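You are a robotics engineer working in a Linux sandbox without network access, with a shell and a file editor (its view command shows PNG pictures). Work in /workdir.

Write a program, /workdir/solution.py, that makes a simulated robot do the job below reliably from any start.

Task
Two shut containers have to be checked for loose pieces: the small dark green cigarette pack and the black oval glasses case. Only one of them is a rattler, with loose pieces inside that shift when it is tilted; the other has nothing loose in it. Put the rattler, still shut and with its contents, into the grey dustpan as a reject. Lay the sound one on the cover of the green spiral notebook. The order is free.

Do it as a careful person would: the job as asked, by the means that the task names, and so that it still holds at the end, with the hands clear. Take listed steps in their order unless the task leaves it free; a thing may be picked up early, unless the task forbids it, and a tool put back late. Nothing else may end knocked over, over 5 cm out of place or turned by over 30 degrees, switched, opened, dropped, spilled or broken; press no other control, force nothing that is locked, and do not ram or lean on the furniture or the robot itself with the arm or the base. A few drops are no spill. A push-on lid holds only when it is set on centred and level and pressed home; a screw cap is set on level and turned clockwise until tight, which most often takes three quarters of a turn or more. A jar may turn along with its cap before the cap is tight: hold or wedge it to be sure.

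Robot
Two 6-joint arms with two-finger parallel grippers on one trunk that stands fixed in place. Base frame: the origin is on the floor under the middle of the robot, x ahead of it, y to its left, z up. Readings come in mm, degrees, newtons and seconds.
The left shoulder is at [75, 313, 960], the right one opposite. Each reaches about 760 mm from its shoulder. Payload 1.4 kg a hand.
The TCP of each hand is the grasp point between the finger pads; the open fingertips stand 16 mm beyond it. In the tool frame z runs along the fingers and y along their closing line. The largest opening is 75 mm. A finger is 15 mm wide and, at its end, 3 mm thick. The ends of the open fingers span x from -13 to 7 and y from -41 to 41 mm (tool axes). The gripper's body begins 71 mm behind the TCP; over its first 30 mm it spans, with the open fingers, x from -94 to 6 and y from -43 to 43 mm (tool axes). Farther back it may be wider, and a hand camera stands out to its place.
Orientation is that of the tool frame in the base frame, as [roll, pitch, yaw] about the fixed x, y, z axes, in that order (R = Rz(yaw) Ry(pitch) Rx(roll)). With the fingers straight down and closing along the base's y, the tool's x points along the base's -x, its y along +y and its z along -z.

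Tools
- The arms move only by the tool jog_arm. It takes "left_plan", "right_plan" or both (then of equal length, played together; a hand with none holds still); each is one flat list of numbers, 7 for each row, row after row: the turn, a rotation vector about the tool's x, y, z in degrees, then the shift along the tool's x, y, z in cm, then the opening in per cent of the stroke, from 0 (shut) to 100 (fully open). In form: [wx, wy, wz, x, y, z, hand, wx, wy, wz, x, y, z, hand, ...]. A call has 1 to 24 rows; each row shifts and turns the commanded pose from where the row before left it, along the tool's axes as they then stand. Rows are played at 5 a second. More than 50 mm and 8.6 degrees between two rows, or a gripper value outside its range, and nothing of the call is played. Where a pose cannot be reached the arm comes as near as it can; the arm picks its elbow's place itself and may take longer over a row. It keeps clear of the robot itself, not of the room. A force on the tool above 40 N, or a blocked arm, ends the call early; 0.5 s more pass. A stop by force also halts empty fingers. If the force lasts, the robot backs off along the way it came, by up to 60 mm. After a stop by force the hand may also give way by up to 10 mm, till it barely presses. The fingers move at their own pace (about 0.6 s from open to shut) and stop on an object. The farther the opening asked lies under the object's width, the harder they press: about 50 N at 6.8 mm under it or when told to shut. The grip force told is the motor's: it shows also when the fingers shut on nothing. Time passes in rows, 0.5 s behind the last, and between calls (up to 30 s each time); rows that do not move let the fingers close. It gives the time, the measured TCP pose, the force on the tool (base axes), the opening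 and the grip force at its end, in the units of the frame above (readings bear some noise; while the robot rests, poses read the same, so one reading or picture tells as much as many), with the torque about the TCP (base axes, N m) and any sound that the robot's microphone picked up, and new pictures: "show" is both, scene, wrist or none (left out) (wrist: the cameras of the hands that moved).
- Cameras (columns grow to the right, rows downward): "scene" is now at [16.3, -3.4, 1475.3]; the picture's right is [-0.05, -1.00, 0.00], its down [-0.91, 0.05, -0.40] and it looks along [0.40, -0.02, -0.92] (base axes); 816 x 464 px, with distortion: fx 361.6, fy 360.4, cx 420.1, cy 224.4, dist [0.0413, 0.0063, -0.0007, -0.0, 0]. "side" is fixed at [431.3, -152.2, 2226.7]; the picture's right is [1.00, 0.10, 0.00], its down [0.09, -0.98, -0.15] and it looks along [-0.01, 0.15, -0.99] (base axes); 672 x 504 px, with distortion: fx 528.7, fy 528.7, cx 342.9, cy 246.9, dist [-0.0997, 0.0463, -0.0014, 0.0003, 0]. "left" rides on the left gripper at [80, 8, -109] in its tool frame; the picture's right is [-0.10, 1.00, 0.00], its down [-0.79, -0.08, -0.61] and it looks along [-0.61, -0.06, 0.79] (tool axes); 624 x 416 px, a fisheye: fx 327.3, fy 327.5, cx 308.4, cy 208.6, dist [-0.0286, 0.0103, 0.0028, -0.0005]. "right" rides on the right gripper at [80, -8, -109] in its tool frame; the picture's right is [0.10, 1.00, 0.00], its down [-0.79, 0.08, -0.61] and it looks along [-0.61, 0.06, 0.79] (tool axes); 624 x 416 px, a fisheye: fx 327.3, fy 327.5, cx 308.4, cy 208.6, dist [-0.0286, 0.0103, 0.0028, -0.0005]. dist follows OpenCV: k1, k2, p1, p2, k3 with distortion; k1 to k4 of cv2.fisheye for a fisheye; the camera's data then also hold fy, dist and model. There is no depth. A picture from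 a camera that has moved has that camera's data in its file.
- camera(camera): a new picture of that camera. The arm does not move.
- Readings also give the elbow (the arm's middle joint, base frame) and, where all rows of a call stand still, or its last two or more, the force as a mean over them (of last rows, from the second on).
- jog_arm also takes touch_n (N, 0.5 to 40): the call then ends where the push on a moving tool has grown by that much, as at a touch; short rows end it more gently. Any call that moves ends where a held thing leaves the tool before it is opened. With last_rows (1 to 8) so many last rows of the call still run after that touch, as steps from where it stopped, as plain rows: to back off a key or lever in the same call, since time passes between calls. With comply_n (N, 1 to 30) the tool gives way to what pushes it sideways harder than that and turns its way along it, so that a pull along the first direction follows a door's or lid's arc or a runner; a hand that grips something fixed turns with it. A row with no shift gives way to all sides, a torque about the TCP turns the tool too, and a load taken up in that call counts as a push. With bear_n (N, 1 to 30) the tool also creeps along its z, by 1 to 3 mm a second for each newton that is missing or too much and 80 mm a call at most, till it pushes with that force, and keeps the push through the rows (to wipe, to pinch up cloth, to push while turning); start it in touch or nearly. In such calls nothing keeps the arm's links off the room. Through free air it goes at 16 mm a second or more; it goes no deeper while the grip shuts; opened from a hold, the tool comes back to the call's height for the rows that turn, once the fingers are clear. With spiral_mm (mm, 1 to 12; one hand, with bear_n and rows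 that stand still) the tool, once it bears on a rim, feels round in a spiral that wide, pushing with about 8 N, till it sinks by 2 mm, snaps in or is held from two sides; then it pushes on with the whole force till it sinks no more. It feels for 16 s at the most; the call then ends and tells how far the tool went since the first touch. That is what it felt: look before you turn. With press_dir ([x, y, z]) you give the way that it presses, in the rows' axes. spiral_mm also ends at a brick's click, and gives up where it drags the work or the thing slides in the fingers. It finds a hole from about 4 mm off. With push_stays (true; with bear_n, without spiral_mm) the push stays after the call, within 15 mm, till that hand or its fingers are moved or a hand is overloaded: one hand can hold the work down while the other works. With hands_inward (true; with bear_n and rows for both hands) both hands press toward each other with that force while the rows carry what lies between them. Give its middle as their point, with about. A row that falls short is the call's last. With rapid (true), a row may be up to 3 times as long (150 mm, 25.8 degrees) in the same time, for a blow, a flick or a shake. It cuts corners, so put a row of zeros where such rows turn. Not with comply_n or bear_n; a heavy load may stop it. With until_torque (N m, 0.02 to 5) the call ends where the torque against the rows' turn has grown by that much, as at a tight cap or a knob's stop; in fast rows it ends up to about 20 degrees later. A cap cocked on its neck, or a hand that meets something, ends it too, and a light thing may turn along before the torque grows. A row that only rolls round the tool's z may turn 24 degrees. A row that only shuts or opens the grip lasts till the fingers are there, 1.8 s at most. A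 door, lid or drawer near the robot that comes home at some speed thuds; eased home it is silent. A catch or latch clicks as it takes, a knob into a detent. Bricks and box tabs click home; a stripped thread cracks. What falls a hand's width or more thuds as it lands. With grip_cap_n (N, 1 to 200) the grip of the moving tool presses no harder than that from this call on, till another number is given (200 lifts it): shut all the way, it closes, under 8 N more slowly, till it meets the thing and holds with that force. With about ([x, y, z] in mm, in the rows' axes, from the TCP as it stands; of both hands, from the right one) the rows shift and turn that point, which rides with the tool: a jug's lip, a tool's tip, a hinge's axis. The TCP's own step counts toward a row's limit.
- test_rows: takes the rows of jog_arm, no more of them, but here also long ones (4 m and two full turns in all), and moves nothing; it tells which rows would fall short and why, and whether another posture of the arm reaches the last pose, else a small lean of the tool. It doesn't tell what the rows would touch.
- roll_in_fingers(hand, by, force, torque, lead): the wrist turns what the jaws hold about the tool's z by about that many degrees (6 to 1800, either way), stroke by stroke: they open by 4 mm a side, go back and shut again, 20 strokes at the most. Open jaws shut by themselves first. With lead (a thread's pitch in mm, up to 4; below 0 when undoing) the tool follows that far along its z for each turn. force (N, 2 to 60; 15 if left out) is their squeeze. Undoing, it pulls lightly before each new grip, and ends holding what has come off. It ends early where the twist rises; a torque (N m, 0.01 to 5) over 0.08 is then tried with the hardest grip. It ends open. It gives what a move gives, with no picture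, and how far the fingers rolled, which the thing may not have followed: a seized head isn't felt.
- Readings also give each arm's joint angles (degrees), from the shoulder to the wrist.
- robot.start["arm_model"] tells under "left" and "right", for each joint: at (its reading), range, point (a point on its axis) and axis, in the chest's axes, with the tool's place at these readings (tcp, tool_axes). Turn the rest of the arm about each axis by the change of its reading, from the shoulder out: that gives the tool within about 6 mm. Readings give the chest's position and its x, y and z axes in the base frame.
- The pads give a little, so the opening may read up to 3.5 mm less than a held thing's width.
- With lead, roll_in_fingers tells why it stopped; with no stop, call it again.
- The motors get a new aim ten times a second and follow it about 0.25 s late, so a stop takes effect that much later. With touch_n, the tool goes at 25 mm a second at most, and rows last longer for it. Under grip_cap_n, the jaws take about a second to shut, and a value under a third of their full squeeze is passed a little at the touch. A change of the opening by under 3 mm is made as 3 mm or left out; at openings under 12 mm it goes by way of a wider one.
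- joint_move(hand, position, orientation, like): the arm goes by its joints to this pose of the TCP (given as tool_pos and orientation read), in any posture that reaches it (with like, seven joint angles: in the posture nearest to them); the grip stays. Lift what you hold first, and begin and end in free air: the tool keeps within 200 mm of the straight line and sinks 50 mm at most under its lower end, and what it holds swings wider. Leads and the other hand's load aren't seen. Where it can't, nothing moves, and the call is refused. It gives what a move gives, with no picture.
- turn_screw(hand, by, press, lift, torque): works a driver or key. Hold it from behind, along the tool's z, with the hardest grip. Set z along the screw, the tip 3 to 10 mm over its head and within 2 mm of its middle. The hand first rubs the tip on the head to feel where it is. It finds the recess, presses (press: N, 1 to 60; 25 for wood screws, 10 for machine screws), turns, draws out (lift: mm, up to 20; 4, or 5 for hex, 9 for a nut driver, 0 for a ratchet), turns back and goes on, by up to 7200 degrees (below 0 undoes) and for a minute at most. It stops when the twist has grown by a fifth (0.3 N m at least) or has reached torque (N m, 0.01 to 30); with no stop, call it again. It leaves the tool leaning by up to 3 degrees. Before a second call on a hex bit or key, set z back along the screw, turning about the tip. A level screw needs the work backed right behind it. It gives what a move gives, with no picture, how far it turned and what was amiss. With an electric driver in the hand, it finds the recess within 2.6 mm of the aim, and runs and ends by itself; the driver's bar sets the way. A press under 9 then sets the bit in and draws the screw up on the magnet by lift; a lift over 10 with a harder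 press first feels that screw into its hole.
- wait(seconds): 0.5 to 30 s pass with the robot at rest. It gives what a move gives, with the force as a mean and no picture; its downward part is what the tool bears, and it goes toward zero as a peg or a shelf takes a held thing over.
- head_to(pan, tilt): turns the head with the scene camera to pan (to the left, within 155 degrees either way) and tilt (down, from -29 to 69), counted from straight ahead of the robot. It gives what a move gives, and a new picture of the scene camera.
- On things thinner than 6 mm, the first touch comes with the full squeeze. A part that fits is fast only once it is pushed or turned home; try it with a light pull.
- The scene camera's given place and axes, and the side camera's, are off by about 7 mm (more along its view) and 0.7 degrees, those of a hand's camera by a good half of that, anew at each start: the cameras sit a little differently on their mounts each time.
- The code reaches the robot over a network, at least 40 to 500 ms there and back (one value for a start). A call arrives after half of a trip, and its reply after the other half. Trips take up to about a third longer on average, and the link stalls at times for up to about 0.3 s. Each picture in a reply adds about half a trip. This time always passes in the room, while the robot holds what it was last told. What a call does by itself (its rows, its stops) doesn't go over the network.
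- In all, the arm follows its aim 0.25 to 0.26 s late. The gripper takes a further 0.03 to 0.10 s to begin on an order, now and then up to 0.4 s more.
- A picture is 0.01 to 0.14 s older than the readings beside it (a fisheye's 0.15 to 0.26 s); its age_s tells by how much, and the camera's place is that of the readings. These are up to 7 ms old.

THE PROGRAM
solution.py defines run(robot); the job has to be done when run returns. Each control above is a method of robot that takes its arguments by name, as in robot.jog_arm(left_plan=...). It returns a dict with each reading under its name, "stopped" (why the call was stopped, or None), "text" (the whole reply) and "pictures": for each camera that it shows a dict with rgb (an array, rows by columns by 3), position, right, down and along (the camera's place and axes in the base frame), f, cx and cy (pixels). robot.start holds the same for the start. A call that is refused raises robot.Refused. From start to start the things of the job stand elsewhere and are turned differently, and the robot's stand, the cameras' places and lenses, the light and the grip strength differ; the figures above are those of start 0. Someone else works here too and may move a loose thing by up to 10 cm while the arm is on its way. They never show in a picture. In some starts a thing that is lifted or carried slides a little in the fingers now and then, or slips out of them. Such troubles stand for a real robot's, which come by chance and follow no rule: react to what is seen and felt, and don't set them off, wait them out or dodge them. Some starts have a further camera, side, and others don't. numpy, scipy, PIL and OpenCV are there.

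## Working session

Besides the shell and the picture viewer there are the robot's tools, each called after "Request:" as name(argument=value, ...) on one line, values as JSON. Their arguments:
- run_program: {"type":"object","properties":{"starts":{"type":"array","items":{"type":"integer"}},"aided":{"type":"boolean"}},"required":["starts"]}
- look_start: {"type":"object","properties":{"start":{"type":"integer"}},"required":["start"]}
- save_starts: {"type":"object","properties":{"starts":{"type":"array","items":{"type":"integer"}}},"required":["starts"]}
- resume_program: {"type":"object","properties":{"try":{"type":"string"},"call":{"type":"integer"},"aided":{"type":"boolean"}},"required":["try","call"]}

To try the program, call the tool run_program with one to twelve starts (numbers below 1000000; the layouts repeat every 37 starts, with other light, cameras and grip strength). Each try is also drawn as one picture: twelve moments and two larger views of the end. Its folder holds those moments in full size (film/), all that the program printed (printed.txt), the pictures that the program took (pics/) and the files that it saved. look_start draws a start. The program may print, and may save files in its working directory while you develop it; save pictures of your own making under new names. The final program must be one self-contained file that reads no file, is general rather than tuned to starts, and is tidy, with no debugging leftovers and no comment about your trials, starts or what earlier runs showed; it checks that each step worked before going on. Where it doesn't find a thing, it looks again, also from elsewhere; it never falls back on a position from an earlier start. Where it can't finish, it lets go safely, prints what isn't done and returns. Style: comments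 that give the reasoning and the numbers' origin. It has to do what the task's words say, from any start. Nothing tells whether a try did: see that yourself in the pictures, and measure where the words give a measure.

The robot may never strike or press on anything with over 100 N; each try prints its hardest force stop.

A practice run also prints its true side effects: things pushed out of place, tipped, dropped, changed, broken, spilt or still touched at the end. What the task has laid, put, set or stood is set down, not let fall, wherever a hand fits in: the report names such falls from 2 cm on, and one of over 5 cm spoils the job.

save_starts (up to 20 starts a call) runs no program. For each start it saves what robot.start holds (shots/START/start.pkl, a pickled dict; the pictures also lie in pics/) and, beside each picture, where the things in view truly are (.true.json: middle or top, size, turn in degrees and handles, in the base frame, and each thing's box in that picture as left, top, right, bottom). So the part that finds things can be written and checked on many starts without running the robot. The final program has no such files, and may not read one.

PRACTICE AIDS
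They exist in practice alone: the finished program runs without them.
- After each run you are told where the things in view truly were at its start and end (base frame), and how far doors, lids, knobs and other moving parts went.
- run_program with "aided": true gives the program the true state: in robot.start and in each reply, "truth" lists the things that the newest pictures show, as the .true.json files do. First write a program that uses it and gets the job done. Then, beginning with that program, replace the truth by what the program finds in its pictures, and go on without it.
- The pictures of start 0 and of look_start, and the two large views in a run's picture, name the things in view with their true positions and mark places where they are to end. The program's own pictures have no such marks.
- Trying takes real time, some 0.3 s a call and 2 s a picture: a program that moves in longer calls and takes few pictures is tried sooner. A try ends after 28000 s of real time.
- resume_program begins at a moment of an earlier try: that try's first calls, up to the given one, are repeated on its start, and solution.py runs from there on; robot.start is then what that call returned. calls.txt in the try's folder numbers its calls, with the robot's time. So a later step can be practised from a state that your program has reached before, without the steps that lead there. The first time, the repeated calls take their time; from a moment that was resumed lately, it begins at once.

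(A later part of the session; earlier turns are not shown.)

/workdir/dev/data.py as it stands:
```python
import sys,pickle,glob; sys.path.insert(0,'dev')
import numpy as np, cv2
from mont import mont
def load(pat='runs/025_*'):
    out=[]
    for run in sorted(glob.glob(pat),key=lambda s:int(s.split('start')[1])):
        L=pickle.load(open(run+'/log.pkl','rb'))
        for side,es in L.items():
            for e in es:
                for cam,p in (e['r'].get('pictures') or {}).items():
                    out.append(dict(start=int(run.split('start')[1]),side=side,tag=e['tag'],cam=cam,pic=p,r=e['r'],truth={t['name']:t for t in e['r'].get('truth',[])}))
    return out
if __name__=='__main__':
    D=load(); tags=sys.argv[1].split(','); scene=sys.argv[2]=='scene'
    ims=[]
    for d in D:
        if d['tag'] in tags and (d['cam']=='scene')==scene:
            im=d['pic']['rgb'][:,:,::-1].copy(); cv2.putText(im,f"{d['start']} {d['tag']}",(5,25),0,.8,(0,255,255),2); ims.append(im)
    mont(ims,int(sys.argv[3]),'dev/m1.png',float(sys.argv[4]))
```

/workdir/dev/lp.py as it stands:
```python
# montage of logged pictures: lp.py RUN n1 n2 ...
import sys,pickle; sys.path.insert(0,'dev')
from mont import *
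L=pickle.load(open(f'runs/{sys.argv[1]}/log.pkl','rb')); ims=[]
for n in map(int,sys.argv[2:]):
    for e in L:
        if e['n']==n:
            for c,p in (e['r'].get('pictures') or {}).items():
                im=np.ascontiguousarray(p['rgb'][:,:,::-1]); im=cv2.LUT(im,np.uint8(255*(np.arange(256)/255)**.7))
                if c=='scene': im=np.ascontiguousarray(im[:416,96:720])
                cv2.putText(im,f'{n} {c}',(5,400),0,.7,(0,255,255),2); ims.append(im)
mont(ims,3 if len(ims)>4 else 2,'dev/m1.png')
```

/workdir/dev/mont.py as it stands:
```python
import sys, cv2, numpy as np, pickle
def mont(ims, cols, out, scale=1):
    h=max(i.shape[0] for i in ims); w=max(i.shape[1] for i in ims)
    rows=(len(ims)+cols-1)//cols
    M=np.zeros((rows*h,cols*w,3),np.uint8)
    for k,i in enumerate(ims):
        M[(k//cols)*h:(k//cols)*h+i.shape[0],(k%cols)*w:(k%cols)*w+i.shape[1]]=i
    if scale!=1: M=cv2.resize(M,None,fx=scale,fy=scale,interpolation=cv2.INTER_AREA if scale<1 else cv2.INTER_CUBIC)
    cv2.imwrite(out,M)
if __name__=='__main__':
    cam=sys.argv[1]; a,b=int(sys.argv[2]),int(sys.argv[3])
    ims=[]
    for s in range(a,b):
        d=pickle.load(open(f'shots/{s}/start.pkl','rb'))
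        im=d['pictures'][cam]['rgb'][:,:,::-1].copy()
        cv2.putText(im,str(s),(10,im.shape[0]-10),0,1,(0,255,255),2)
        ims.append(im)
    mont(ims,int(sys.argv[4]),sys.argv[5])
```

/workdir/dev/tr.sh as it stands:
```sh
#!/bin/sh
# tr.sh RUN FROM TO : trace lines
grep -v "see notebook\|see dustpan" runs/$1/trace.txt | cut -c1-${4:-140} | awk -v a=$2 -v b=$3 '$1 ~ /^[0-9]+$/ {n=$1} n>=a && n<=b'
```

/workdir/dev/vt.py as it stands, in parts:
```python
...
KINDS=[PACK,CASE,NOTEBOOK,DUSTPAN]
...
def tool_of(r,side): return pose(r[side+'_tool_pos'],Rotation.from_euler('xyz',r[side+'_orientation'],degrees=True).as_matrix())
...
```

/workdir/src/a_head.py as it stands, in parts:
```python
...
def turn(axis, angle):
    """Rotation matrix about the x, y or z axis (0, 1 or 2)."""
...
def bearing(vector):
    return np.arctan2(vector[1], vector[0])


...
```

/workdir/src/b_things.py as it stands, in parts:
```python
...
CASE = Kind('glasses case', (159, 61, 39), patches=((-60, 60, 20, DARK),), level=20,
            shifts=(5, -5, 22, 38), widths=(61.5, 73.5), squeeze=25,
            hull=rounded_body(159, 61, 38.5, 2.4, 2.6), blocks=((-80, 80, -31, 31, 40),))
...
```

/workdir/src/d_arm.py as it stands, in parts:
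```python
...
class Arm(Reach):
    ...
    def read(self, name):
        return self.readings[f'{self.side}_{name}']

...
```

```bash
cd /workdir; grep "plan\|!!" runs/040_start152/trace.txt; dev/tr.sh 040_start152 0 200 | grep -A42 "pick_up case" | tail -32 | cut -c1-125; echo; dev/tr.sh 040_start148 0 200 | grep -B16 -A3 "!!" | cut -c1-125; echo;  dev/tr.sh 040_start151 0 200 | grep -B14 -A6 "!!" | cut -c1-125
```

```text
   plan left lean 20 shift 5 case [532 80 761] 0
   plan left lean 20 shift 0 pack [396 -78 740] -180
   plan right lean 20 shift 0 pack [430 -280 745] 165
16 l t33.5 n4 at[380 201 762] err[-3 -1 6] e130 F[-4 0 5] w74.8 g0 T[423 198 763] t1  
17 l t34.2 n1 at[380 201 762] err[-5 -1 9] e130 F[-3 -0 9] w74.8 g0 T[423 198 763] t1  
18 l t36.0 n6 at[384 202 760] err[-43 1 13] e121 F[-12 -3 21] w74.5 g0 T[423 198 763] t1  
19 l t36.8 n1 at[384 203 761] err[-43 1 -1] e121 F[-8 -3 12] w74.8 g0 T[423 198 763] t1  
20 l t38.3 n3 at[424 202 763] err[-4 0 1] e120 F[-4 0 2] w66.9 g22 T[461 197 763] t3  
21 l t39.6 n4 at[422 202 848] err[-5 0 -9] e113 F[-1 -0 -4] w66.9 g22 T[460 198 847] t2  
22 l t41.1 n4 at[496 112 853] err[-3 -1 0] e77 F[-6 4 -1] w66.9 g22 T[534 122 850] t2  
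   held [-3.4 6.5 24.8] False TRUE dz 22 t2
23 l t46.2 n22 at[495 113 854] err[-5 1 1] e77 F[-3 2 1] w65.5 g22 T[536 123 850] t4  
   held [-3.4 6.5 24.8] False TRUE dz 23 t4
24 l t50.9 n20 at[495 113 854] err[-4 1 1] e77 F[-5 4 -1] w64.9 g23 T[538 126 851] t5  
   held [-3.4 6.5 24.8] False TRUE dz 22 t5
25 l t56.0 n22 at[496 109 855] err[-3 -3 2] e76 F[-4 3 -0] w64.9 g23 T[539 121 852] t5  
   held [-3.4 6.5 24.8] False TRUE dz 23 t5
26 l t60.6 n20 at[494 112 853] err[-6 0 0] e77 F[-5 3 -0] w64.4 g21 T[538 127 851] t7  
   held [-3.4 6.5 24.8] False TRUE dz 22 t7
27 l t65.7 n22 at[492 109 854] err[-7 -3 2] e77 F[-5 2 -1] w64.4 g21 T[537 123 852] t7  
   held [-3.4 6.5 24.8] False TRUE dz 22 t7
28 l t70.3 n20 at[496 110 854] err[-3 -3 1] e76 F[-5 3 -1] w64.2 g23 T[542 124 852] t7  
   held [-3.4 6.5 24.8] False TRUE dz 22 t7
29 l t75.4 n22 at[495 112 855] err[-5 -0 2] e77 F[-4 2 -0] w64.2 g23 T[540 127 853] t7  
   held [-3.4 6.5 24.8] False TRUE dz 22 t7
30 l t80.1 n20 at[495 114 850] err[-5 2 -2] e78 F[-9 4 -1] w64.2 g22 T[541 129 848] t7  
   held [-3.4 6.5 24.8] False TRUE dz 22 t7
31 l t85.1 n22 at[491 114 853] err[-8 2 -0] e79 F[-4 3 0] w64.2 g21 T[537 129 850] t7  
   held [-3.4 6.5 24.8] False TRUE dz 22 t7
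32 l t89.8 n20 at[496 115 853] err[-3 3 0] e77 F[-5 2 -0] w63.9 g21 T[543 131 850] t6  
   check [0.091 0.041 0.002 0.074 0.032] 0 True
33 l t91.0 n3 at[524 84 859] err[-3 1 0] e64 F[-8 5 -2] w63.9 g21 T[572 88 857] t7  
   held [-3.4 6.5 24.8] True TRUE dz 21 t7
   goals moved False
35 l t92.4 n3 at[528 80 802] err[-2 -2 2] e68 F[-0 0 1] w63.9 g21 T[575 84 800] t7  

11 l t23.5 n3 at[380 103 769] err[5 -1 -1] e138 F[1 -0 0] w67.6 g24 T[371 121 763] t1  
12 l t25.8 n4 at[370 108 857] err[-5 4 -8] e133 F[1 0 -3] w67.6 g21 T[361 125 841] t14  
13 l t27.9 n6 at[569 94 845] err[1 1 -0] e84 F[-6 3 -1] w67.6 g21 T[557 102 829] t16  
   held [-12.0 4.8 17.4] False TRUE dz 35 t16
15 l t35.7 n27 at[564 97 842] err[-4 4 -3] e85 F[-1 2 -0] w66.3 g23 T[551 108 828] t18  
   held [-12.0 4.8 17.4] False TRUE dz 34 t18
16 l t40.4 n18 at[566 96 846] err[-2 3 0] e85 F[-5 3 0] w63.2 g24 T[552 106 835] t24  
   held [-12.0 4.8 17.4] True TRUE dz 30 t24
   check [0.050] 0 False
17 l t42.3 n4 at[662 110 854] err[-6 1 -6] e41 F[-16 6 -2] w63.2 g24 T[637 120 829] t22  
   held [-12.0 4.8 17.4] True TRUE dz 45 t22
   goals moved False
19 l t44.4 n3 at[674 106 812] err[-0 -3 4] e43 F[4 -1 0] w63.2 g24 T[656 112 799] t25  
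   goals moved False
== lower case [657 115 763] 173
22 l t48.6 n1 at[667 108 791] err[0 -0 0] e47 F[-1 0 -0] w53.6 g22 T[658 114 785] t39  
!! lower left arm: stopped in row 1 (left hand): the held thing left the tool; the commanded pose is now the measured one
== recover
23 l t50.2 n4 at[662 110 839] err[-5 2 -14] e40 F[-9 3 -2] w51.2 g23 T[651 114 831] t44  
24 l t52.9 n9 at[376 108 842] err[-4 5 -7] e134 F[4 -3 -3] w51.2 g22 T[372 121 836] t42  
```

```bash
cd /workdir; dev/tr.sh 040_start152 13 21 | cut -c1-125; echo; dev/tr.sh 040_start148 3 11 | cut -c1-125;  dev/tr.sh 040_start148 24 62 | grep -v "see pack"| cut -c1-125; echo; grep -n "!!\|recover" runs/040_start151/trace.txt; python dev/lp.py 040_start152 15 22 33 14
```

```text
13 l t29.6 n4 at[363 210 823] err[-0 -2 3] e131 F[0 0 2] w75.0 g0 T[423 198 763] t1  
   see case [427 198 738] -2  q0.69 s1.00 [-0.5 2.3] TRUE [423 198 763] 177.0 t1
   strap 0.62
14 l t31.2 n4 at[372 206 785] err[-0 -1 3] e132 F[-3 2 2] w75.0 g0 T[423 198 763] t1  
   see case [427 195 738] 178  q0.71 s0.97 [-0.6 2.3] TRUE [423 198 763] 177.0 t1
   strap 0.70
15 l t32.1 n1 at[372 202 783] err[-0 -0 2] e131 F[-3 2 1] w75.0 g0 T[423 198 763] t1  
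16 l t33.5 n4 at[380 201 762] err[-3 -1 6] e130 F[-4 0 5] w74.8 g0 T[423 198 763] t1  
17 l t34.2 n1 at[380 201 762] err[-5 -1 9] e130 F[-3 -0 9] w74.8 g0 T[423 198 763] t1  
18 l t36.0 n6 at[384 202 760] err[-43 1 13] e121 F[-12 -3 21] w74.5 g0 T[423 198 763] t1  
19 l t36.8 n1 at[384 203 761] err[-43 1 -1] e121 F[-8 -3 12] w74.8 g0 T[423 198 763] t1  
20 l t38.3 n3 at[424 202 763] err[-4 0 1] e120 F[-4 0 2] w66.9 g22 T[461 197 763] t3  
21 l t39.6 n4 at[422 202 848] err[-5 0 -9] e113 F[-1 -0 -4] w66.9 g22 T[460 198 847] t2  

4 l t12.1 n10 at[328 114 840] err[3 -6 2] e142 F[-0 0 4] w74.9 g0 T[372 119 763] t1  
   see case [368 103 750] 172  q0.86 s1.00 [1.1 1.0] TRUE [372 119 763] -6.0 t1
   strap 1.19
5 l t14.1 n4 at[367 104 812] err[-2 0 -2] e138 F[-2 2 1] w74.9 g0 T[372 119 763] t1  
   see case [371 107 751] 172  q0.78 s0.87 [0.6 0.6] TRUE [372 119 763] -6.0 t1
   strap 1.35
6 l t15.8 n3 at[396 98 797] err[-2 -0 2] e133 F[-3 2 2] w74.9 g0 T[372 119 763] t1  
   see case [369 109 752] 170  q0.69 s0.77 [0.7 0.7] TRUE [372 119 763] -6.0 t1
   strap 1.24
7 l t17.2 n1 at[399 97 797] err[4 -4 5] e133 F[-0 -1 3] w74.9 g0 T[372 119 763] t1  
8 l t18.4 n1 at[393 102 791] err[3 -2 3] e134 F[-4 2 1] w74.9 g0 T[372 119 763] t1  
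9 l t20.0 n4 at[407 99 769] err[-2 -0 0] e131 F[-4 1 3] w74.9 g0 T[372 119 763] t1  
10 l t21.8 n5 at[381 103 769] err[6 -1 -1] e138 F[2 -2 -1] w74.9 g0 T[372 119 763] t0  
11 l t23.5 n3 at[380 103 769] err[5 -1 -1] e138 F[1 -0 0] w67.6 g24 T[371 121 763] t1  
24 l t52.9 n9 at[376 108 842] err[-4 5 -7] e134 F[4 -3 -3] w51.2 g22 T[372 121 836] t42  
== lower case [369 109 752] 170
25 l t54.4 n3 at[383 99 800] err[0 2 3] e138 F[0 -0 3] w51.2 g22 T[379 112 794] t44  
26 l t55.4 n1 at[380 101 791] err[-0 1 2] e138 F[1 -0 3] w51.2 g22 T[375 114 785] t43  
27 l t56.5 n1 at[378 103 782] err[-2 1 2] e138 F[1 -2 2] w51.2 g22 T[374 115 776] t43  
28 l t57.5 n1 at[381 102 777] err[-1 0 7] e138 F[-3 1 5] w51.0 g22 T[377 113 773] t44  
29 l t58.5 n1 at[390 98 777] err[7 -4 15] e138 F[-4 4 9] w51.0 g21 T[386 110 773] t46  
30 l t59.5 n1 at[391 98 778] err[-1 1 5] e136 F[-4 2 1] w51.0 g21 T[386 109 774] t46  
  -> 7.8
31 l t61.0 n2 at[392 98 777] err[0 0 4] e136 F[-3 2 1] w74.9 g0 T[384 106 769] t23  
32 l t63.0 n6 at[390 99 867] err[-2 2 -6] e129 F[2 -1 -3] w74.9 g0 T[380 81 763] t15  
== survey
33 l t66.3 n12 at[146 568 1003] err[-1 1 -0] e88 F[-1 -4 -2] w74.9 g0 T[380 81 763] t15  
   see case [371 78 743] 171  q0.96 s1.00 [0.0 0.0] TRUE [380 81 763] -9.0 t15
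   plan left lean 45 shift 5 case [651 71 763] 128
== pick_up case [376 65 750] 171
35 l t73.9 n12 at[332 73 838] err[-1 1 1] e140 F[1 -1 1] w74.9 g0 T[380 81 763] t15  
   see case [373 64 750] 169  q0.88 s0.95 [-0.2 1.9] TRUE [380 81 763] -9.0 t15
   strap 1.03
36 l t75.9 n4 at[370 59 811] err[-3 2 -0] e135 F[-4 2 0] w74.9 g0 T[380 81 763] t15  
   see case [376 68 752] 169  q0.71 s0.89 [-0.2 1.3] TRUE [380 81 763] -9.0 t15
   strap 1.01
37 l t77.7 n3 at[399 58 794] err[-2 2 2] e131 F[-3 0 1] w74.9 g0 T[380 80 763] t15  
   see case [382 69 753] 169  q0.68 s0.81 [-0.1 -0.1] TRUE [380 80 763] -11.0 t15
   strap 0.73
38 l t79.0 n1 at[406 58 795] err[-1 -0 4] e129 F[-3 2 1] w74.9 g0 T[380 80 763] t15  
39 l t80.6 n4 at[423 58 772] err[-1 1 2] e125 F[-4 3 3] w74.9 g0 T[380 80 763] t15  
40 l t82.5 n5 at[392 61 770] err[5 -1 1] e132 F[4 -1 0] w74.9 g0 T[377 83 763] t15  
41 l t84.3 n3 at[391 60 770] err[4 -2 1] e132 F[2 -1 -0] w68.9 g21 T[377 84 763] t14  
42 l t85.9 n4 at[384 65 857] err[-3 3 -7] e127 F[0 2 -4] w68.9 g21 T[369 88 850] t15  
43 l t87.8 n5 at[562 68 847] err[-6 -2 2] e86 F[-10 5 -1] w68.9 g21 T[542 80 840] t14  
   held [-3.1 7.0 16.5] False TRUE dz 27 t14
45 l t95.2 n27 at[562 71 848] err[-6 2 3] e86 F[-5 3 -0] w68.9 g22 T[543 86 840] t14  
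   held [0.0 5.4 16.5] False TRUE dz 27 t14
46 l t99.8 n18 at[566 70 847] err[-1 1 2] e85 F[-4 3 1] w68.9 g21 T[547 85 840] t14  
   held [0.6 5.5 16.6] False TRUE dz 27 t14
48 l t107.1 n27 at[564 72 844] err[-4 2 -0] e86 F[-4 2 0] w68.9 g21 T[544 86 837] t14  
   held [-1.0 5.5 16.6] False TRUE dz 27 t14
49 l t111.8 n18 at[562 73 847] err[-5 4 2] e86 F[-4 4 0] w67.1 g22 T[539 88 838] t12  
   held [9.7 5.0 17.0] False TRUE dz 28 t12
51 l t119.1 n27 at[561 72 845] err[-7 2 0] e86 F[-4 3 0] w67.1 g22 T[538 86 837] t12  
   held [14.0 3.5 16.7] False TRUE dz 28 t12
52 l t123.8 n18 at[568 73 846] err[-0 4 1] e85 F[-4 3 1] w67.1 g23 T[544 88 838] t12  
   held [21.4 4.0 16.7] False TRUE dz 28 t12
54 l t131.1 n27 at[566 72 846] err[-2 2 1] e85 F[-5 3 0] w67.1 g22 T[543 86 837] t12  
   held [28.0 3.7 16.7] False TRUE dz 28 t12
55 l t135.8 n18 at[565 74 844] err[-3 4 -1] e86 F[-4 3 -0] w66.8 g24 T[540 88 835] t12  
   check [0.050 0.020 0.090 0.020 0.070] 0 True
56 l t138.5 n8 at[631 96 858] err[-3 2 -1] e38 F[-16 2 -2] w66.8 g24 T[616 127 842] t5  
   held [28.0 3.7 16.7] False TRUE dz 36 t5
   goals moved False
58 l t140.9 n3 at[634 94 805] err[-1 2 2] e42 F[-15 3 1] w66.8 g24 T[626 124 796] t6  
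   goals moved False
== lower case [648 70 763] 113
60 l t142.6 n1 at[632 93 789] err[-3 0 -4] e44 F[6 -1 -0] w66.8 g23 T[623 123 780] t6  
61 l t143.6 n1 at[637 92 787] err[1 -2 3] e45 F[13 -3 -0] w66.8 g24 T[628 122 777] t7  
62 l t144.7 n1 at[637 90 785] err[1 -4 9] e45 F[11 -1 2] w66.8 g24 T[629 121 776] t6  

105:== recover
```

View /workdir/dev/m1.png

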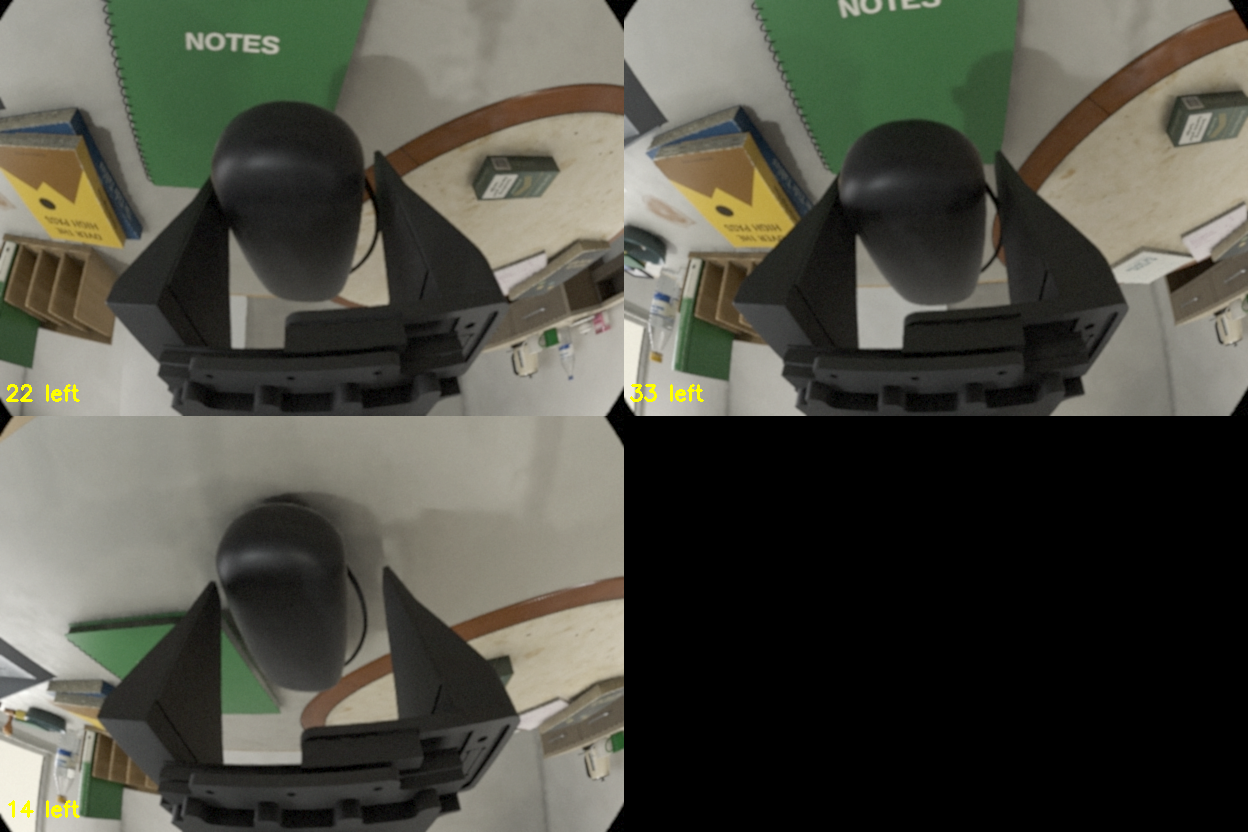

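```bash
cd /workdir; for f in runs/03[3-6]*/trace.txt runs/040*/trace.txt; do awk -v f=$f '/plan /{p=$2" l"$4" "$7} /check \[/{print substr(f,6,12), p, $0}' $f; done | sed 's/   check//' | grep -v "\[\]" | sort -k5,5 -s | awk '{printf "%s | ", $0; if (NR%2==0) print ""}'; cat > dev/t34.py <<'E'
# in-hand estimates against the truth
import sys,glob,pickle; sys.path.insert(0,'dev')
exec(open('dev/vt.py').read()); exec(open('src/d_arm.py').read())
K={k.name:k for k in KINDS}
def holds(pats):
    for f in sorted(sum([glob.glob(f'runs/{p}/log.pkl') for p in pats],[])):
        L=pickle.load(open(f,'rb')); cur=None
        for e in L:
            if 'side' not in e: continue
            if not e['load']:
                if cur: yield cur
                cur=None; continue
            T=tool_of(e['r'],e['side']); t=[x for x in e['r'].get('truth') or [] if x['name']==e['load']]
            if cur is None: cur=dict(run=f.split('/')[1],kind=K[e['load']],grip=e['grip'],pics=[],T0=T,t0=t and t[0])
            p=(e['r'].get('pictures') or {}).get(e['side'])
            if p and t: cur['pics'].append(dict(n=e['n'],T=T,p=p,mount=e['mount'],w=e['r'][e['side']+'_width'],t=t[0],grip=e['grip']))
def rel(T,t,grip):
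    F=T@np.linalg.inv(grip); return (T[:3,3]-t['centre'])@turn(2,bearing(F[:3,0]))
if __name__=='__main__':
    for h in holds(sys.argv[1:]):
        if h['kind'] is CASE and h['pics']:
            r0=rel(h['T0'],h['t0'],h['grip'])
            print(h['run'][4:],'l%.0f'%np.degrees(np.arccos(-h['grip'][2,2])),'x0 %.0f'%h['grip'][0,3],'|',' '.join('%.0f,%.0f/%.0f,%.0f'%(*(q['grip']-h['grip'])[[0,2],3],*(rel(q['T'],q['t'],h['grip'])-r0)[[0,2]]) for q in h['pics'][1::max(1,len(h['pics'])//4)]))
E
python dev/t34.py '036*' '040*'
```

```text
040_start159 left l40 pack  [-0.000] 0 True | 033_start16/ left l20 case  [-0.007] 0 True | 
036_start0/t left l0 case  [-0.007] 0 True | 036_start16/ left l28 pack  [-0.007] 0 True | 
033_start25/ left l0 case  [-0.008] 0 True | 040_start149 right l35 case  [-0.016] 0 True | 
040_start156 left l35 pack  [-0.023] 0 True | 036_start34/ left l20 case  [-0.026] 0 True | 
040_start151 left l28 case  [-0.036 0.033] 0 True | 040_start148 left l28 pack  [-0.037 0.012] 0 True | 
036_start21/ left l28 case  [-0.040 -0.019] 0 True | 040_start150 left l20 case  [-0.043 -0.039 0.014] 0 True | 
040_start152 left l20 pack  [-0.046 0.020] 0 True | 036_start5/t left l28 pack  [-0.059 -0.080] 0 False | 
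036_start5/t right l10 pack  [-0.059 -0.080 0.040 0.001] 0 True | 040_start155 left l35 pack  [-0.061 -0.075 0.063] 0 True | 
036_start16/ left l28 case  [-0.065 -0.018] 0 False | 036_start16/ left l28 case  [-0.065 -0.018 0.005] 0 True | 
033_start16/ left l28 pack  [0.000] 0 True | 036_start34/ left l20 pack  [0.004] 0 True | 
040_start154 left l35 pack  [0.007] 0 True | 040_start164 left l28 pack  [0.007] 0 True | 
040_start155 left l28 case  [0.009] 0 True | 036_start21/ left l20 pack  [0.010] 0 True | 
040_start157 left l20 case  [0.011] 0 True | 040_start156 left l20 case  [0.014] 0 True | 
040_start159 left l20 case  [0.014] 0 True | 040_start154 left l35 case  [0.019] 0 True | 
040_start151 left l20 pack  [0.021] 0 True | 040_start150 left l35 pack  [0.030 0.048 -0.083] 0 True | 
033_start25/ left l20 pack  [0.033 0.022] 0 True | 040_start158 left l20 case  [0.039 -0.020] 0 True | 
036_start5/t left l10 case  [0.041 -0.049] 0 True | 040_start164 left l28 case  [0.045 -0.025] 0 True | 
040_start157 left l35 pack  [0.048 0.035 0.064 0.039 0.013] 0 True | 040_start148 left l45 case  [0.050 0.020 0.090 0.020 0.070] 0 True | 
040_start148 left l40 case  [0.050] 0 False | 040_start149 left l35 pack  [0.053 -0.000] 0 True | 
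033_start18/ left l28 pack  [0.063 0.003 -0.048] 0 True | 033_start18/ left l35 case  [0.068 -0.011] 0 True | 
040_start158 left l40 pack  [0.077 0.067 0.019 0.020 0.010] 0 True | 040_start152 left l20 case  [0.091 0.041 0.002 0.074 0.032] 0 True | 
start0 l1 x0 -10 | -5,3/-8,-4 -5,2/-8,-7 -5,2/-2,-8
start0 l41 x0 4 | 
start16 l27 x0 1 | 2,4/-0,0 2,4/-0,2 1,5/-0,1 1,5/-5,6 -4,8/-5,5
start16 l28 x0 4 | 7,-1/2,0 9,1/3,0 9,1/2,-0
start21 l28 x0 -4 | -15,0/-3,1 -15,0/-3,1 -16,2/-3,0 -16,2/-4,1 -16,2/-3,2
start34 l19 x0 13 | 17,5/-4,-1 18,5/-4,1 18,5/6,5
start5 l2 x0 32 | 10,2/-6,5 9,1/-5,4 12,2/-5,3 13,3/-5,3 13,3/-2,4
start148 l42 x0 -12 | 0,0/-1,-2 0,0/-2,-5 0,0/-14,9
start148 l45 x0 -11 | 8,-0/0,1 12,-0/-0,0 21,-0/-3,1 33,-0/-4,2 39,-0/-15,9
start149 l36 x0 15 | 3,-1/7,0 2,0/6,1 2,0/5,1
start150 l20 x0 -5 | -4,1/2,1 -4,1/1,0 -4,1/1,1 -4,1/-0,2
start151 l28 x0 -8 | -8,3/-10,3 -13,4/-9,3 -13,4/-12,6 -2,4/-16,8 -2,4/-22,8
start151 l18 x0 -5 | 
start152 l23 x0 -3 | 0,0/-5,3 0,0/-9,2 0,0/-10,2 0,0/-12,2
start154 l36 x0 7 | -1,2/-1,4 -1,2/-1,4 -1,2/2,6
start155 l26 x0 -8 | 0,2/-1,1 1,2/-1,0 1,2/1,2
start155 l28 x0 5 | 
start156 l22 x0 16 | 6,0/-0,1 4,1/-1,1 4,1/2,1
start157 l20 x0 8 | 9,1/-2,-1 9,1/-2,0 9,1/-3,1
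start158 l18 x0 8 | 7,0/-0,1 7,0/-0,1 7,1/-0,1 7,1/-0,1 7,1/1,2
start159 l21 x0 -5 | -10,2/-12,-2 -10,2/-12,-2 -10,2/6,0
start164 l29 x0 -11 | 2,2/-1,0 2,2/0,0 2,3/-0,0 2,3/-0,1 2,3/-0,1
```

```bash
cd /workdir; wc -l src/*.py solution.py; cat src/a_head.py src/b_things.py
```

```text
    72 src/a_head.py
    94 src/b_things.py
   325 src/c_vision.py
   243 src/d_arm.py
   256 src/e_plan.py
   205 src/f_hand.py
   226 src/g_job.py
  1427 solution.py
  2848 total
"""Check two shut containers for loose pieces and sort them.

Lengths are in mm, angles in radians and places in the robot's base frame, unless a comment says
otherwise. A pose is a 4 x 4 matrix.
"""
from dataclasses import dataclass, replace
from functools import partial

import cv2
import numpy as np
from scipy.spatial.transform import Rotation

rad = np.radians
UP = np.array([0.0, 0.0, 1.0])
DESK = 743.0        # height of the desk and of the round top beside it
ROOTS = {'left': np.array([60.0, 300.0, 960.0]), 'right': np.array([60.0, -300.0, 960.0])}     # the first joints
REACH = 770.0       # from there to the farthest place on the desk that the fingertips touch, and the head's error
MIDDLE = np.array([500.0, 60.0, DESK])      # of the area in which the two arms work
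CARRY = 80.0        # height at which things are carried: low, but over the dustpan's 64 mm when the arm sags


# ---------------------------------------------------------------------------------- geometry

def turn(axis, angle):
    """Rotation matrix about the x, y or z axis (0, 1 or 2)."""
    c, s = np.cos(angle), np.sin(angle)
    i, j = (axis + 1) % 3, (axis + 2) % 3
    matrix = np.eye(3)
    matrix[i, i], matrix[i, j], matrix[j, i], matrix[j, j] = c, -s, s, c
    return matrix


def pose(place, axes):
    matrix = np.eye(4)
    matrix[:3, :3], matrix[:3, 3] = axes, place
    return matrix


def apply(frame, points):
    return np.asarray(points, float) @ frame[:3, :3].T + frame[:3, 3]


def shifted(frame, step):
    return pose(frame[:3, 3] + step, frame[:3, :3])


def wrap(angle):
    return (angle + np.pi) % (2 * np.pi) - np.pi


def bearing(vector):
    return np.arctan2(vector[1], vector[0])


def apart(a, b):
    """Distance of two places, seen from above."""
    return float(np.hypot(a[0] - b[0], a[1] - b[1]))


def rectangle(x0, x1, half_width, z):
    """Closed loop that runs anticlockwise, seen from above."""
    return np.array([[x0, -half_width, z], [x1, -half_width, z], [x1, half_width, z],
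                     [x0, half_width, z], [x0, -half_width, z]], float)


def along(line, count):
    """That many evenly spaced points on a polyline."""
    run = np.r_[0, np.cumsum(np.linalg.norm(np.diff(line, axis=0), axis=1))]
    at = np.linspace(0, run[-1], count)
    return np.stack([np.interp(at, run, line[:, k]) for k in range(line.shape[1])], axis=1)


# ------------------------------------------------------------------------------------ things

# The colour of a patch, or what an edge has more of on its left side. ANY is a step either way.
DARK, GREEN, LIGHT, ANY = range(4)


@dataclass(frozen=True, eq=False)
class Kind:
    """Shape of a thing, measured in close pictures.

    Its x runs along its length, and its origin lies under its middle.
    """
    name: str
    size: tuple
    hull: np.ndarray = None     # points of a dark convex body, whose silhouette is looked for
    lines: tuple = ()           # (polyline, DARK / GREEN / ANY) of further edges
    patches: tuple = ()         # (x from, x to, half width, colour) of plain parts of its top
    level: float = 0.0          # height at which most of its edges lie
    two_ended: bool = False     # whether its two ends look different
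    glossy: bool = False        # whether its sides can mirror the desk, so that only its top shows
    shifts: tuple = ()          # how far from its middle it can be gripped, the best first
    widths: tuple = ()          # the least and the most that the fingers read in a square grip
    squeeze: float = 0.0        # force of the grip, in N
    blocks: tuple = ()          # (x from, x to, y from, y to, top) of boxes that a hand must keep out of
    bed: tuple = None           # (x from, x to, half width, height) of the area on which things are laid

    def spots(self):
        """For each patch, 16 points spread over it, and its colour."""
        return [(np.array([[x, y, self.level] for x in np.linspace(x0, x1, 4) for y in np.linspace(-half, half, 4)]),
                 colour) for x0, x1, half, colour in self.patches]


def rounded_body(length, width, height, plan, section):
    """Points on a superellipsoid; the two exponents tell how square its plan and section are."""
    def power(value, exponent):
        return np.sign(value) * np.abs(value) ** (2 / exponent)
    around, up = np.meshgrid((np.arange(64) + 0.5) * np.pi / 32, np.linspace(-1.57, 1.57, 21))
    inset = width / 2 * (1 - power(np.cos(up), section))
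    end = 0.62 * width - inset
    x = np.sign(np.cos(around)) * (length / 2 - 0.62 * width) + end * power(np.cos(around), plan)
    y = (width / 2 - inset) * power(np.sin(around), plan)
    return np.stack([x, y, height / 2 * (1 + power(np.sin(up), section))], axis=-1).reshape(-1, 3)


def upset(kind, order, *patches):
    """A container as it may lie after a fall: its axes in another order, and only these patches known."""
    size = tuple(kind.size[axis] for axis in order)
    return replace(kind, size=size, hull=(kind.hull - kind.size[2] / 2 * UP)[:, order] + size[2] / 2 * UP,
                   lines=(), patches=patches, level=kind.level * size[2] / kind.size[2])


def strap_reach(x):
    """How far from the case's axis its stiff strap stands out; it arches along one side, at half height."""
    return 42 - 0.0046 * x ** 2


# A carton takes only a light grip; 15 N is still some 70 times its weight.
PACK = Kind('cigarette pack', (88, 46, 21), level=21, two_ended=True, glossy=True,
            shifts=(0, 14, 26), widths=(40, 51), squeeze=15, blocks=((-44, 44, -23, 23, 21),),
            patches=((-6, 38, 17, GREEN), (-37, -17, 15, LIGHT)),
            hull=np.vstack([rectangle(-43.8, 43.8, 23, 0), rectangle(-43.8, 43.8, 23, 20.5)]),
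            lines=((rectangle(-41.5, -13.5, 18.8, 20.5)[::-1], DARK),))         # its white label
# A finger between the case and its strap would wedge there, so the grip goes round both: 72.5 mm at the middle.
CASE = Kind('glasses case', (159, 61, 39), patches=((-60, 60, 20, DARK),), level=20,
            shifts=(5, -5, 22, 38), widths=(61.5, 73.5), squeeze=25,
            hull=rounded_body(159, 61, 38.5, 2.4, 2.6), blocks=((-80, 80, -31, 31, 40),))
UPSET = {CASE: (upset(CASE, [0, 2, 1], (-60, 60, 10, DARK)),),                      # on its side
         PACK: (upset(PACK, [0, 1, 2], (-6, 38, 17, GREEN)),                        # face down
                upset(PACK, [0, 2, 1], (-6, 38, 6, GREEN)),                         # on its side
                upset(PACK, [1, 2, 0], (-17, 17, 6, GREEN)))}                       # on end
NOTEBOOK = Kind('notebook', (210, 152, 13), patches=((-90, 90, 60, GREEN),), level=12,
                lines=((rectangle(-105, 105, 75, 12), GREEN),),
                blocks=((-105, 105, -77, 77, 13),), bed=(-105, 105, 72, 13))
DUSTPAN = Kind('dustpan', (214, 244, 64), patches=((73, 96, 100, DARK),), level=2, two_ended=True, lines=(
    (rectangle(62, 107, 120, 2), DARK),                                                         # rubber lip
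    (np.array([[97, 121, 3], [-103, 121, 50], [-103, -121, 50], [97, -121, 3]], float), ANY),   # walls' tops
    *((np.array([[50, y, 0], [-68, y, 0]], float), ANY) for y in (121, -121)),                  # side walls' feet
    *((np.array([[-125, y, 46], [-220, y, 52]], float), ANY) for y in (11, -11))),              # handle
    blocks=((-110, -100, -122, 122, 64), (-238, -100, -15, 15, 64),
            *((-110, x, y - 3, y + 3, 34 - 0.235 * x) for y in (121, -121) for x in range(-80, 101, 20))),
    bed=(-100, 62, 117, 2))


@dataclass(frozen=True, eq=False)
class Thing:
    kind: Kind
    place: np.ndarray
    yaw: float

    @property
    def frame(self):
        return pose(self.place, turn(2, self.yaw))
```

```bash
cd /workdir; cat src/f_hand.py
```

```text
# ---------------------------------------------------------------------------------- handling

SHIFT = 0.06        # N m; the least change of torque that stands out from the readings' noise of 0.02
SINK = 7.0          # a load that has slid this far toward the fingertips has used up half of its hold


def look_at(arm, thing, postures=()):
    """Find a thing in the picture that came with the arm's last move, as it is given or in another posture.

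    Returns it, the hand's true tilt and, for the case, the side of its strap.
    """
    view, pivot = arm.view(), arm.tool[:3, 3]
    sighting = or_upset(find_from_hand(view, thing, pivot), postures,
                        lambda posture: find_from_hand(view, replace(thing, kind=posture), pivot), thing)
    if rank(sighting, thing) < 0.5:
        raise Trouble(f'the {arm.side} hand does not see the {thing.kind.name} where it was')
    found = sighting.thing
    if abs(wrap(found.yaw - thing.yaw)) > np.pi / 2:        # keep the same end in front
        found = replace(found, yaw=found.yaw + np.pi)
    return found, sighting.tilt, strap_side(view, as_shown(found, sighting.tilt, pivot)) if found.kind is CASE else 0


def pull_in(arm, pack, things, postures, chance):
    """Draw the pack toward the robot with one stroke of the shut fingers."""
    # Look from above where the stroke would begin, or from as near to that as the arm gets.
    path = best_stroke(arm, pack, things, np.eye(3), chance) or [
        pose(pack.place, facing(bearing(pack.place - arm.root), rad(60), np.pi / 2))]
    arm.opening = 0
    arm.swing(shifted(path[0], 80 * UP), show=True)
    found, tilt, _ = look_at(arm, pack, postures)
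    if moved(found, pack, 50, 25):
        raise Trouble('the pack has been moved')
    arm.learn_offset(found.place - pack.place)
    pack, things = found, [replace(thing, place=thing.place + found.place - pack.place) for thing in things]
    path = best_stroke(arm, pack, things, tilt, chance)
    if path is None:
        raise Trouble('the fingertips reach no side of the pack')
    # The hand may have to roll over first, which takes its camera underneath.
    arm.swing(shifted(path[0], 80 * UP), shifted(path[0], 38 * UP), show=True)
    found = look_at(arm, pack)[0]
    if moved(found, pack, 15, 12):
        raise Trouble('the pack has been moved')
    path = [shifted(tool, found.place - pack.place) for tool in path]
    # Behind the pack the fingers come to rest on its far edge; the soft arm then presses with about 5 N.
    arm.move(path[0], pace=10)
    lag = np.clip(path[0][2, 3] - arm.tool[2, 3], -8, 8) + arm.aim[2, 3] - path[0][2, 3]
    for tool in path[1:]:
        arm.line(arm.within_reach(shifted(tool, lag * UP)), pace=10)
    arm.rise(CARRY + 40)


def close_in(arm, thing, grip, postures):
    """Bring the open fingers down around a container, looking on the way.

    Returns the container as it was last seen, and the pose that the tool should now have.
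    """
    kind, tilt, strap = thing.kind, np.eye(3), 0

    def backed(distance):
        """That pose, drawn back along the fingers. Case and strap together are centred 5 mm off its axis."""
        tool = thing.frame @ shifted(grip, [0, 5 * np.sign(strap), 0])
        axes = tilt.T @ tool[:3, :3]
        return pose(tool[:3, 3] - distance * axes[:, 2], axes)

    def off(distance):
        """How far the hand is from there: across the thing, and in height."""
        error = arm.tool[:3, 3] - backed(distance)[:3, 3]
        return abs(error @ thing.frame[:3, 1]), error[2]

    arm.opening = 75
    arm.swing(shifted(backed(110), backed(0)[:3, 0] * 15), show=True)
    found, tilt, strap = look_at(arm, thing, postures)
    if moved(found, thing, 60, 25):
        raise Trouble(f'the {kind.name} has been moved')
    arm.learn_offset(found.place - thing.place)
    thing = found
    if thing.kind.size != kind.size:        # it is to be tipped over, so the fingers stay near its top
        grip = pose(thing.kind.size[2] * UP, grip[:3, :3])
    if arm.slack(backed(0)) < -rad(3):
        raise Trouble(f'the {kind.name} is harder to reach than it seemed')
    # Someone may move it until the last moment, so look twice more; 28 mm back the tips are just above it.
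    for distance in (60, 28):
        arm.move(backed(distance), rest=1, show=True)
        found, tilt, side = look_at(arm, thing)
        if moved(found, thing, 18, 12):
            raise Trouble(f'the {kind.name} has been moved')
        thing, strap = found, strap + side
    for _ in range(3):          # the less room the fingers have, the better they are centred
        if off(28)[0] > (1.8 if kind is CASE else 4.5):
            arm.move(backed(28))
    arm.move(backed(0), pace=8)
    if off(0)[1] > 2.5:
        arm.move(backed(0))
    if off(0)[1] > 9:
        raise Trouble(f'the fingers did not get down beside the {kind.name}')
    return thing, backed(0)


def pick_up(arm, thing, grip, postures):
    """Grip a container and lift it. One that has fallen onto its side or end is only laid flat."""
    kind, entry = thing.kind, way_in(thing.kind, grip)
    thing, tool = close_in(arm, thing, entry, postures)
    if thing.kind.size != kind.size:
        # A finger meets it after 27 mm at most and takes it over its edge in 20 more, away from the desk's rim.
        across = thing.frame[:3, 1]
        arm.move(shifted(tool, np.copysign(55, across @ (MIDDLE - thing.place)) * across), pace=8)
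        arm.rise(CARRY)
        raise Trouble(f'the {kind.name} had to be laid flat first')
    if entry is not grip:
        tool = shifted(tool, thing.frame[:3, :3] @ (grip - entry)[:3, 3])
        arm.move(tool, pace=8)
        if apart(arm.tool[:3, 3], tool[:3, 3]) > 14:        # the tips drag on the desk, so take the weight off them
            arm.rise(arm.tool[2, 3] - arm.aim[2, 3] + 2)
        elif abs(arm.tool[2, 3] - tool[2, 3]) > 3:
            arm.move(tool)
    arm.opening = 0
    arm.play([arm.aim] * 3, grip_cap_n=kind.squeeze)
    if not kind.widths[0] < arm.read('width') < kind.widths[1]:
        raise Trouble(f'the fingers did not get a square hold on the {kind.name}')
    arm.load, arm.source = thing.kind, thing
    arm.grip, arm.width = np.linalg.inv(thing.frame) @ arm.tool, arm.read('width')
    arm.rise(CARRY + 15, pace=25)


def has_slid(arm):
    """Find the level load in the last picture, note where it now sits and tell if it needs a new grip."""
    view, tool = arm.view(), arm.tool
    frame = tool @ np.linalg.inv(arm.grip)
    guesses = [Thing(arm.load, apply(frame, step), bearing(frame[:3, 0]))
               for step in ([0, 0, 0], [0, 0, -8], [10, 0, -3], [-10, 0, -3])]
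    sighting = max((refine(view, guess, tool[:3, 3], (12, 8, 5, 3, 3)) for guess in guesses), key=rank)
    if rank(sighting) > 0.45:
        arm.grip = pose(apply(np.linalg.inv(sighting.thing.frame), tool[:3, 3]), arm.grip[:3, :3])
    rolled = arm.read('width') < arm.width - 3      # the case's oval section narrows as it rolls or sinks
    return rolled or arm.grip[2, 3] > DEPTH + 3 + SINK or abs(arm.grip[0, 3]) > arm.load.size[0] / 2 - 12


class Check:
    """What tilting has shown of one container; it is kept over several grips.

    Loose pieces may be heard. They also stay at the end that was down last, which shows in the
    torque about the fingers' closing line once the container is level again.
    """

    def __init__(self):
        self.shifts = []        # that torque's change, for each time that both ends were down
        self.sounds = 0

    @property
    def signs(self):
        """Above 1 the container rattles. A single sound may come from elsewhere."""
        return max(abs(np.mean(self.shifts or [0])) / SHIFT, self.sounds / 1.5)

    @property
    def done(self):
        """A quiet container needs one round, and one that shows any sign gets five."""
        return len(self.shifts) >= (1 if self.signs < 0.5 else 5)

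    def tilt(self, arm, spot):
        """Tilt the load to each end in turn, until the check is done or the load needs a new grip."""
        level, *ends = tilting_poses(arm, spot)
        # Friction adds 0.03 N m against each joint's last motion, so they all come to rest from the same side.
        beside = arm.links(arm.angles(level) + rad([3, -5, 4, 4, 4, 4]))[1]
        arm.swing(level, show=True)
        while not self.done:
            arm.sounds, torques = 0, []
            for end in ends:
                if has_slid(arm):
                    return
                arm.swing(end, beside, level, rest=1, show=True)
                torques.append(np.dot(arm.read('moment'), arm.tool[:3, 1]))
            self.shifts.append(torques[0] - torques[1])
            self.sounds += arm.sounds
        print(f'Tilted the {arm.load.name}:', 'it rattles.' if self.signs > 1 else 'nothing was heard or felt.')


def lower(arm, berth):
    """Lower the load onto a berth until the arm stalls, and ease the push again.

    The force reading is mostly friction, but a touch shows plainly as a hand that sinks by less than
    half of what it is told. A load that has turned in the fingers touches early, with one end; a
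    further step lays it flat. Returns how far above the berth's height the load has come to rest.
    """
    target = berth.frame @ arm.grip
    if arm.tool[2, 3] > target[2, 3] + 35:
        arm.move(shifted(target, 22 * UP))
    heights, lag = [arm.tool[2, 3] - target[2, 3]], arm.aim[:3, 3] - arm.tool[:3, 3]
    while heights[-1] > -35 and len(heights) < 15:
        if len(heights) == 1 or heights[-2] - heights[-1] > 6.5:        # still in free air, so steer
            lag = arm.aim[:3, 3] - arm.tool[:3, 3]
            arm.move(shifted(target, (heights[-1] - 9) * UP))
        else:
            arm.rise(-9)
        heights.append(arm.tool[2, 3] - target[2, 3])
        steps = 2 if heights[-1] < 12 else 3
        if len(heights) > steps and heights[-1 - steps] - heights[-1] < 4.5 * steps:
            arm.line(pose(arm.tool[:3, 3] + lag - 2 * UP, arm.aim[:3, :3]))
            return heights[-1]
    raise Trouble(f'nothing bears the {berth.kind.name} at its place')


def let_go(arm):
    arm.opening, arm.load = 75, None
    arm.play([arm.aim] * 2)
    arm.rise(CARRY + 20)
```

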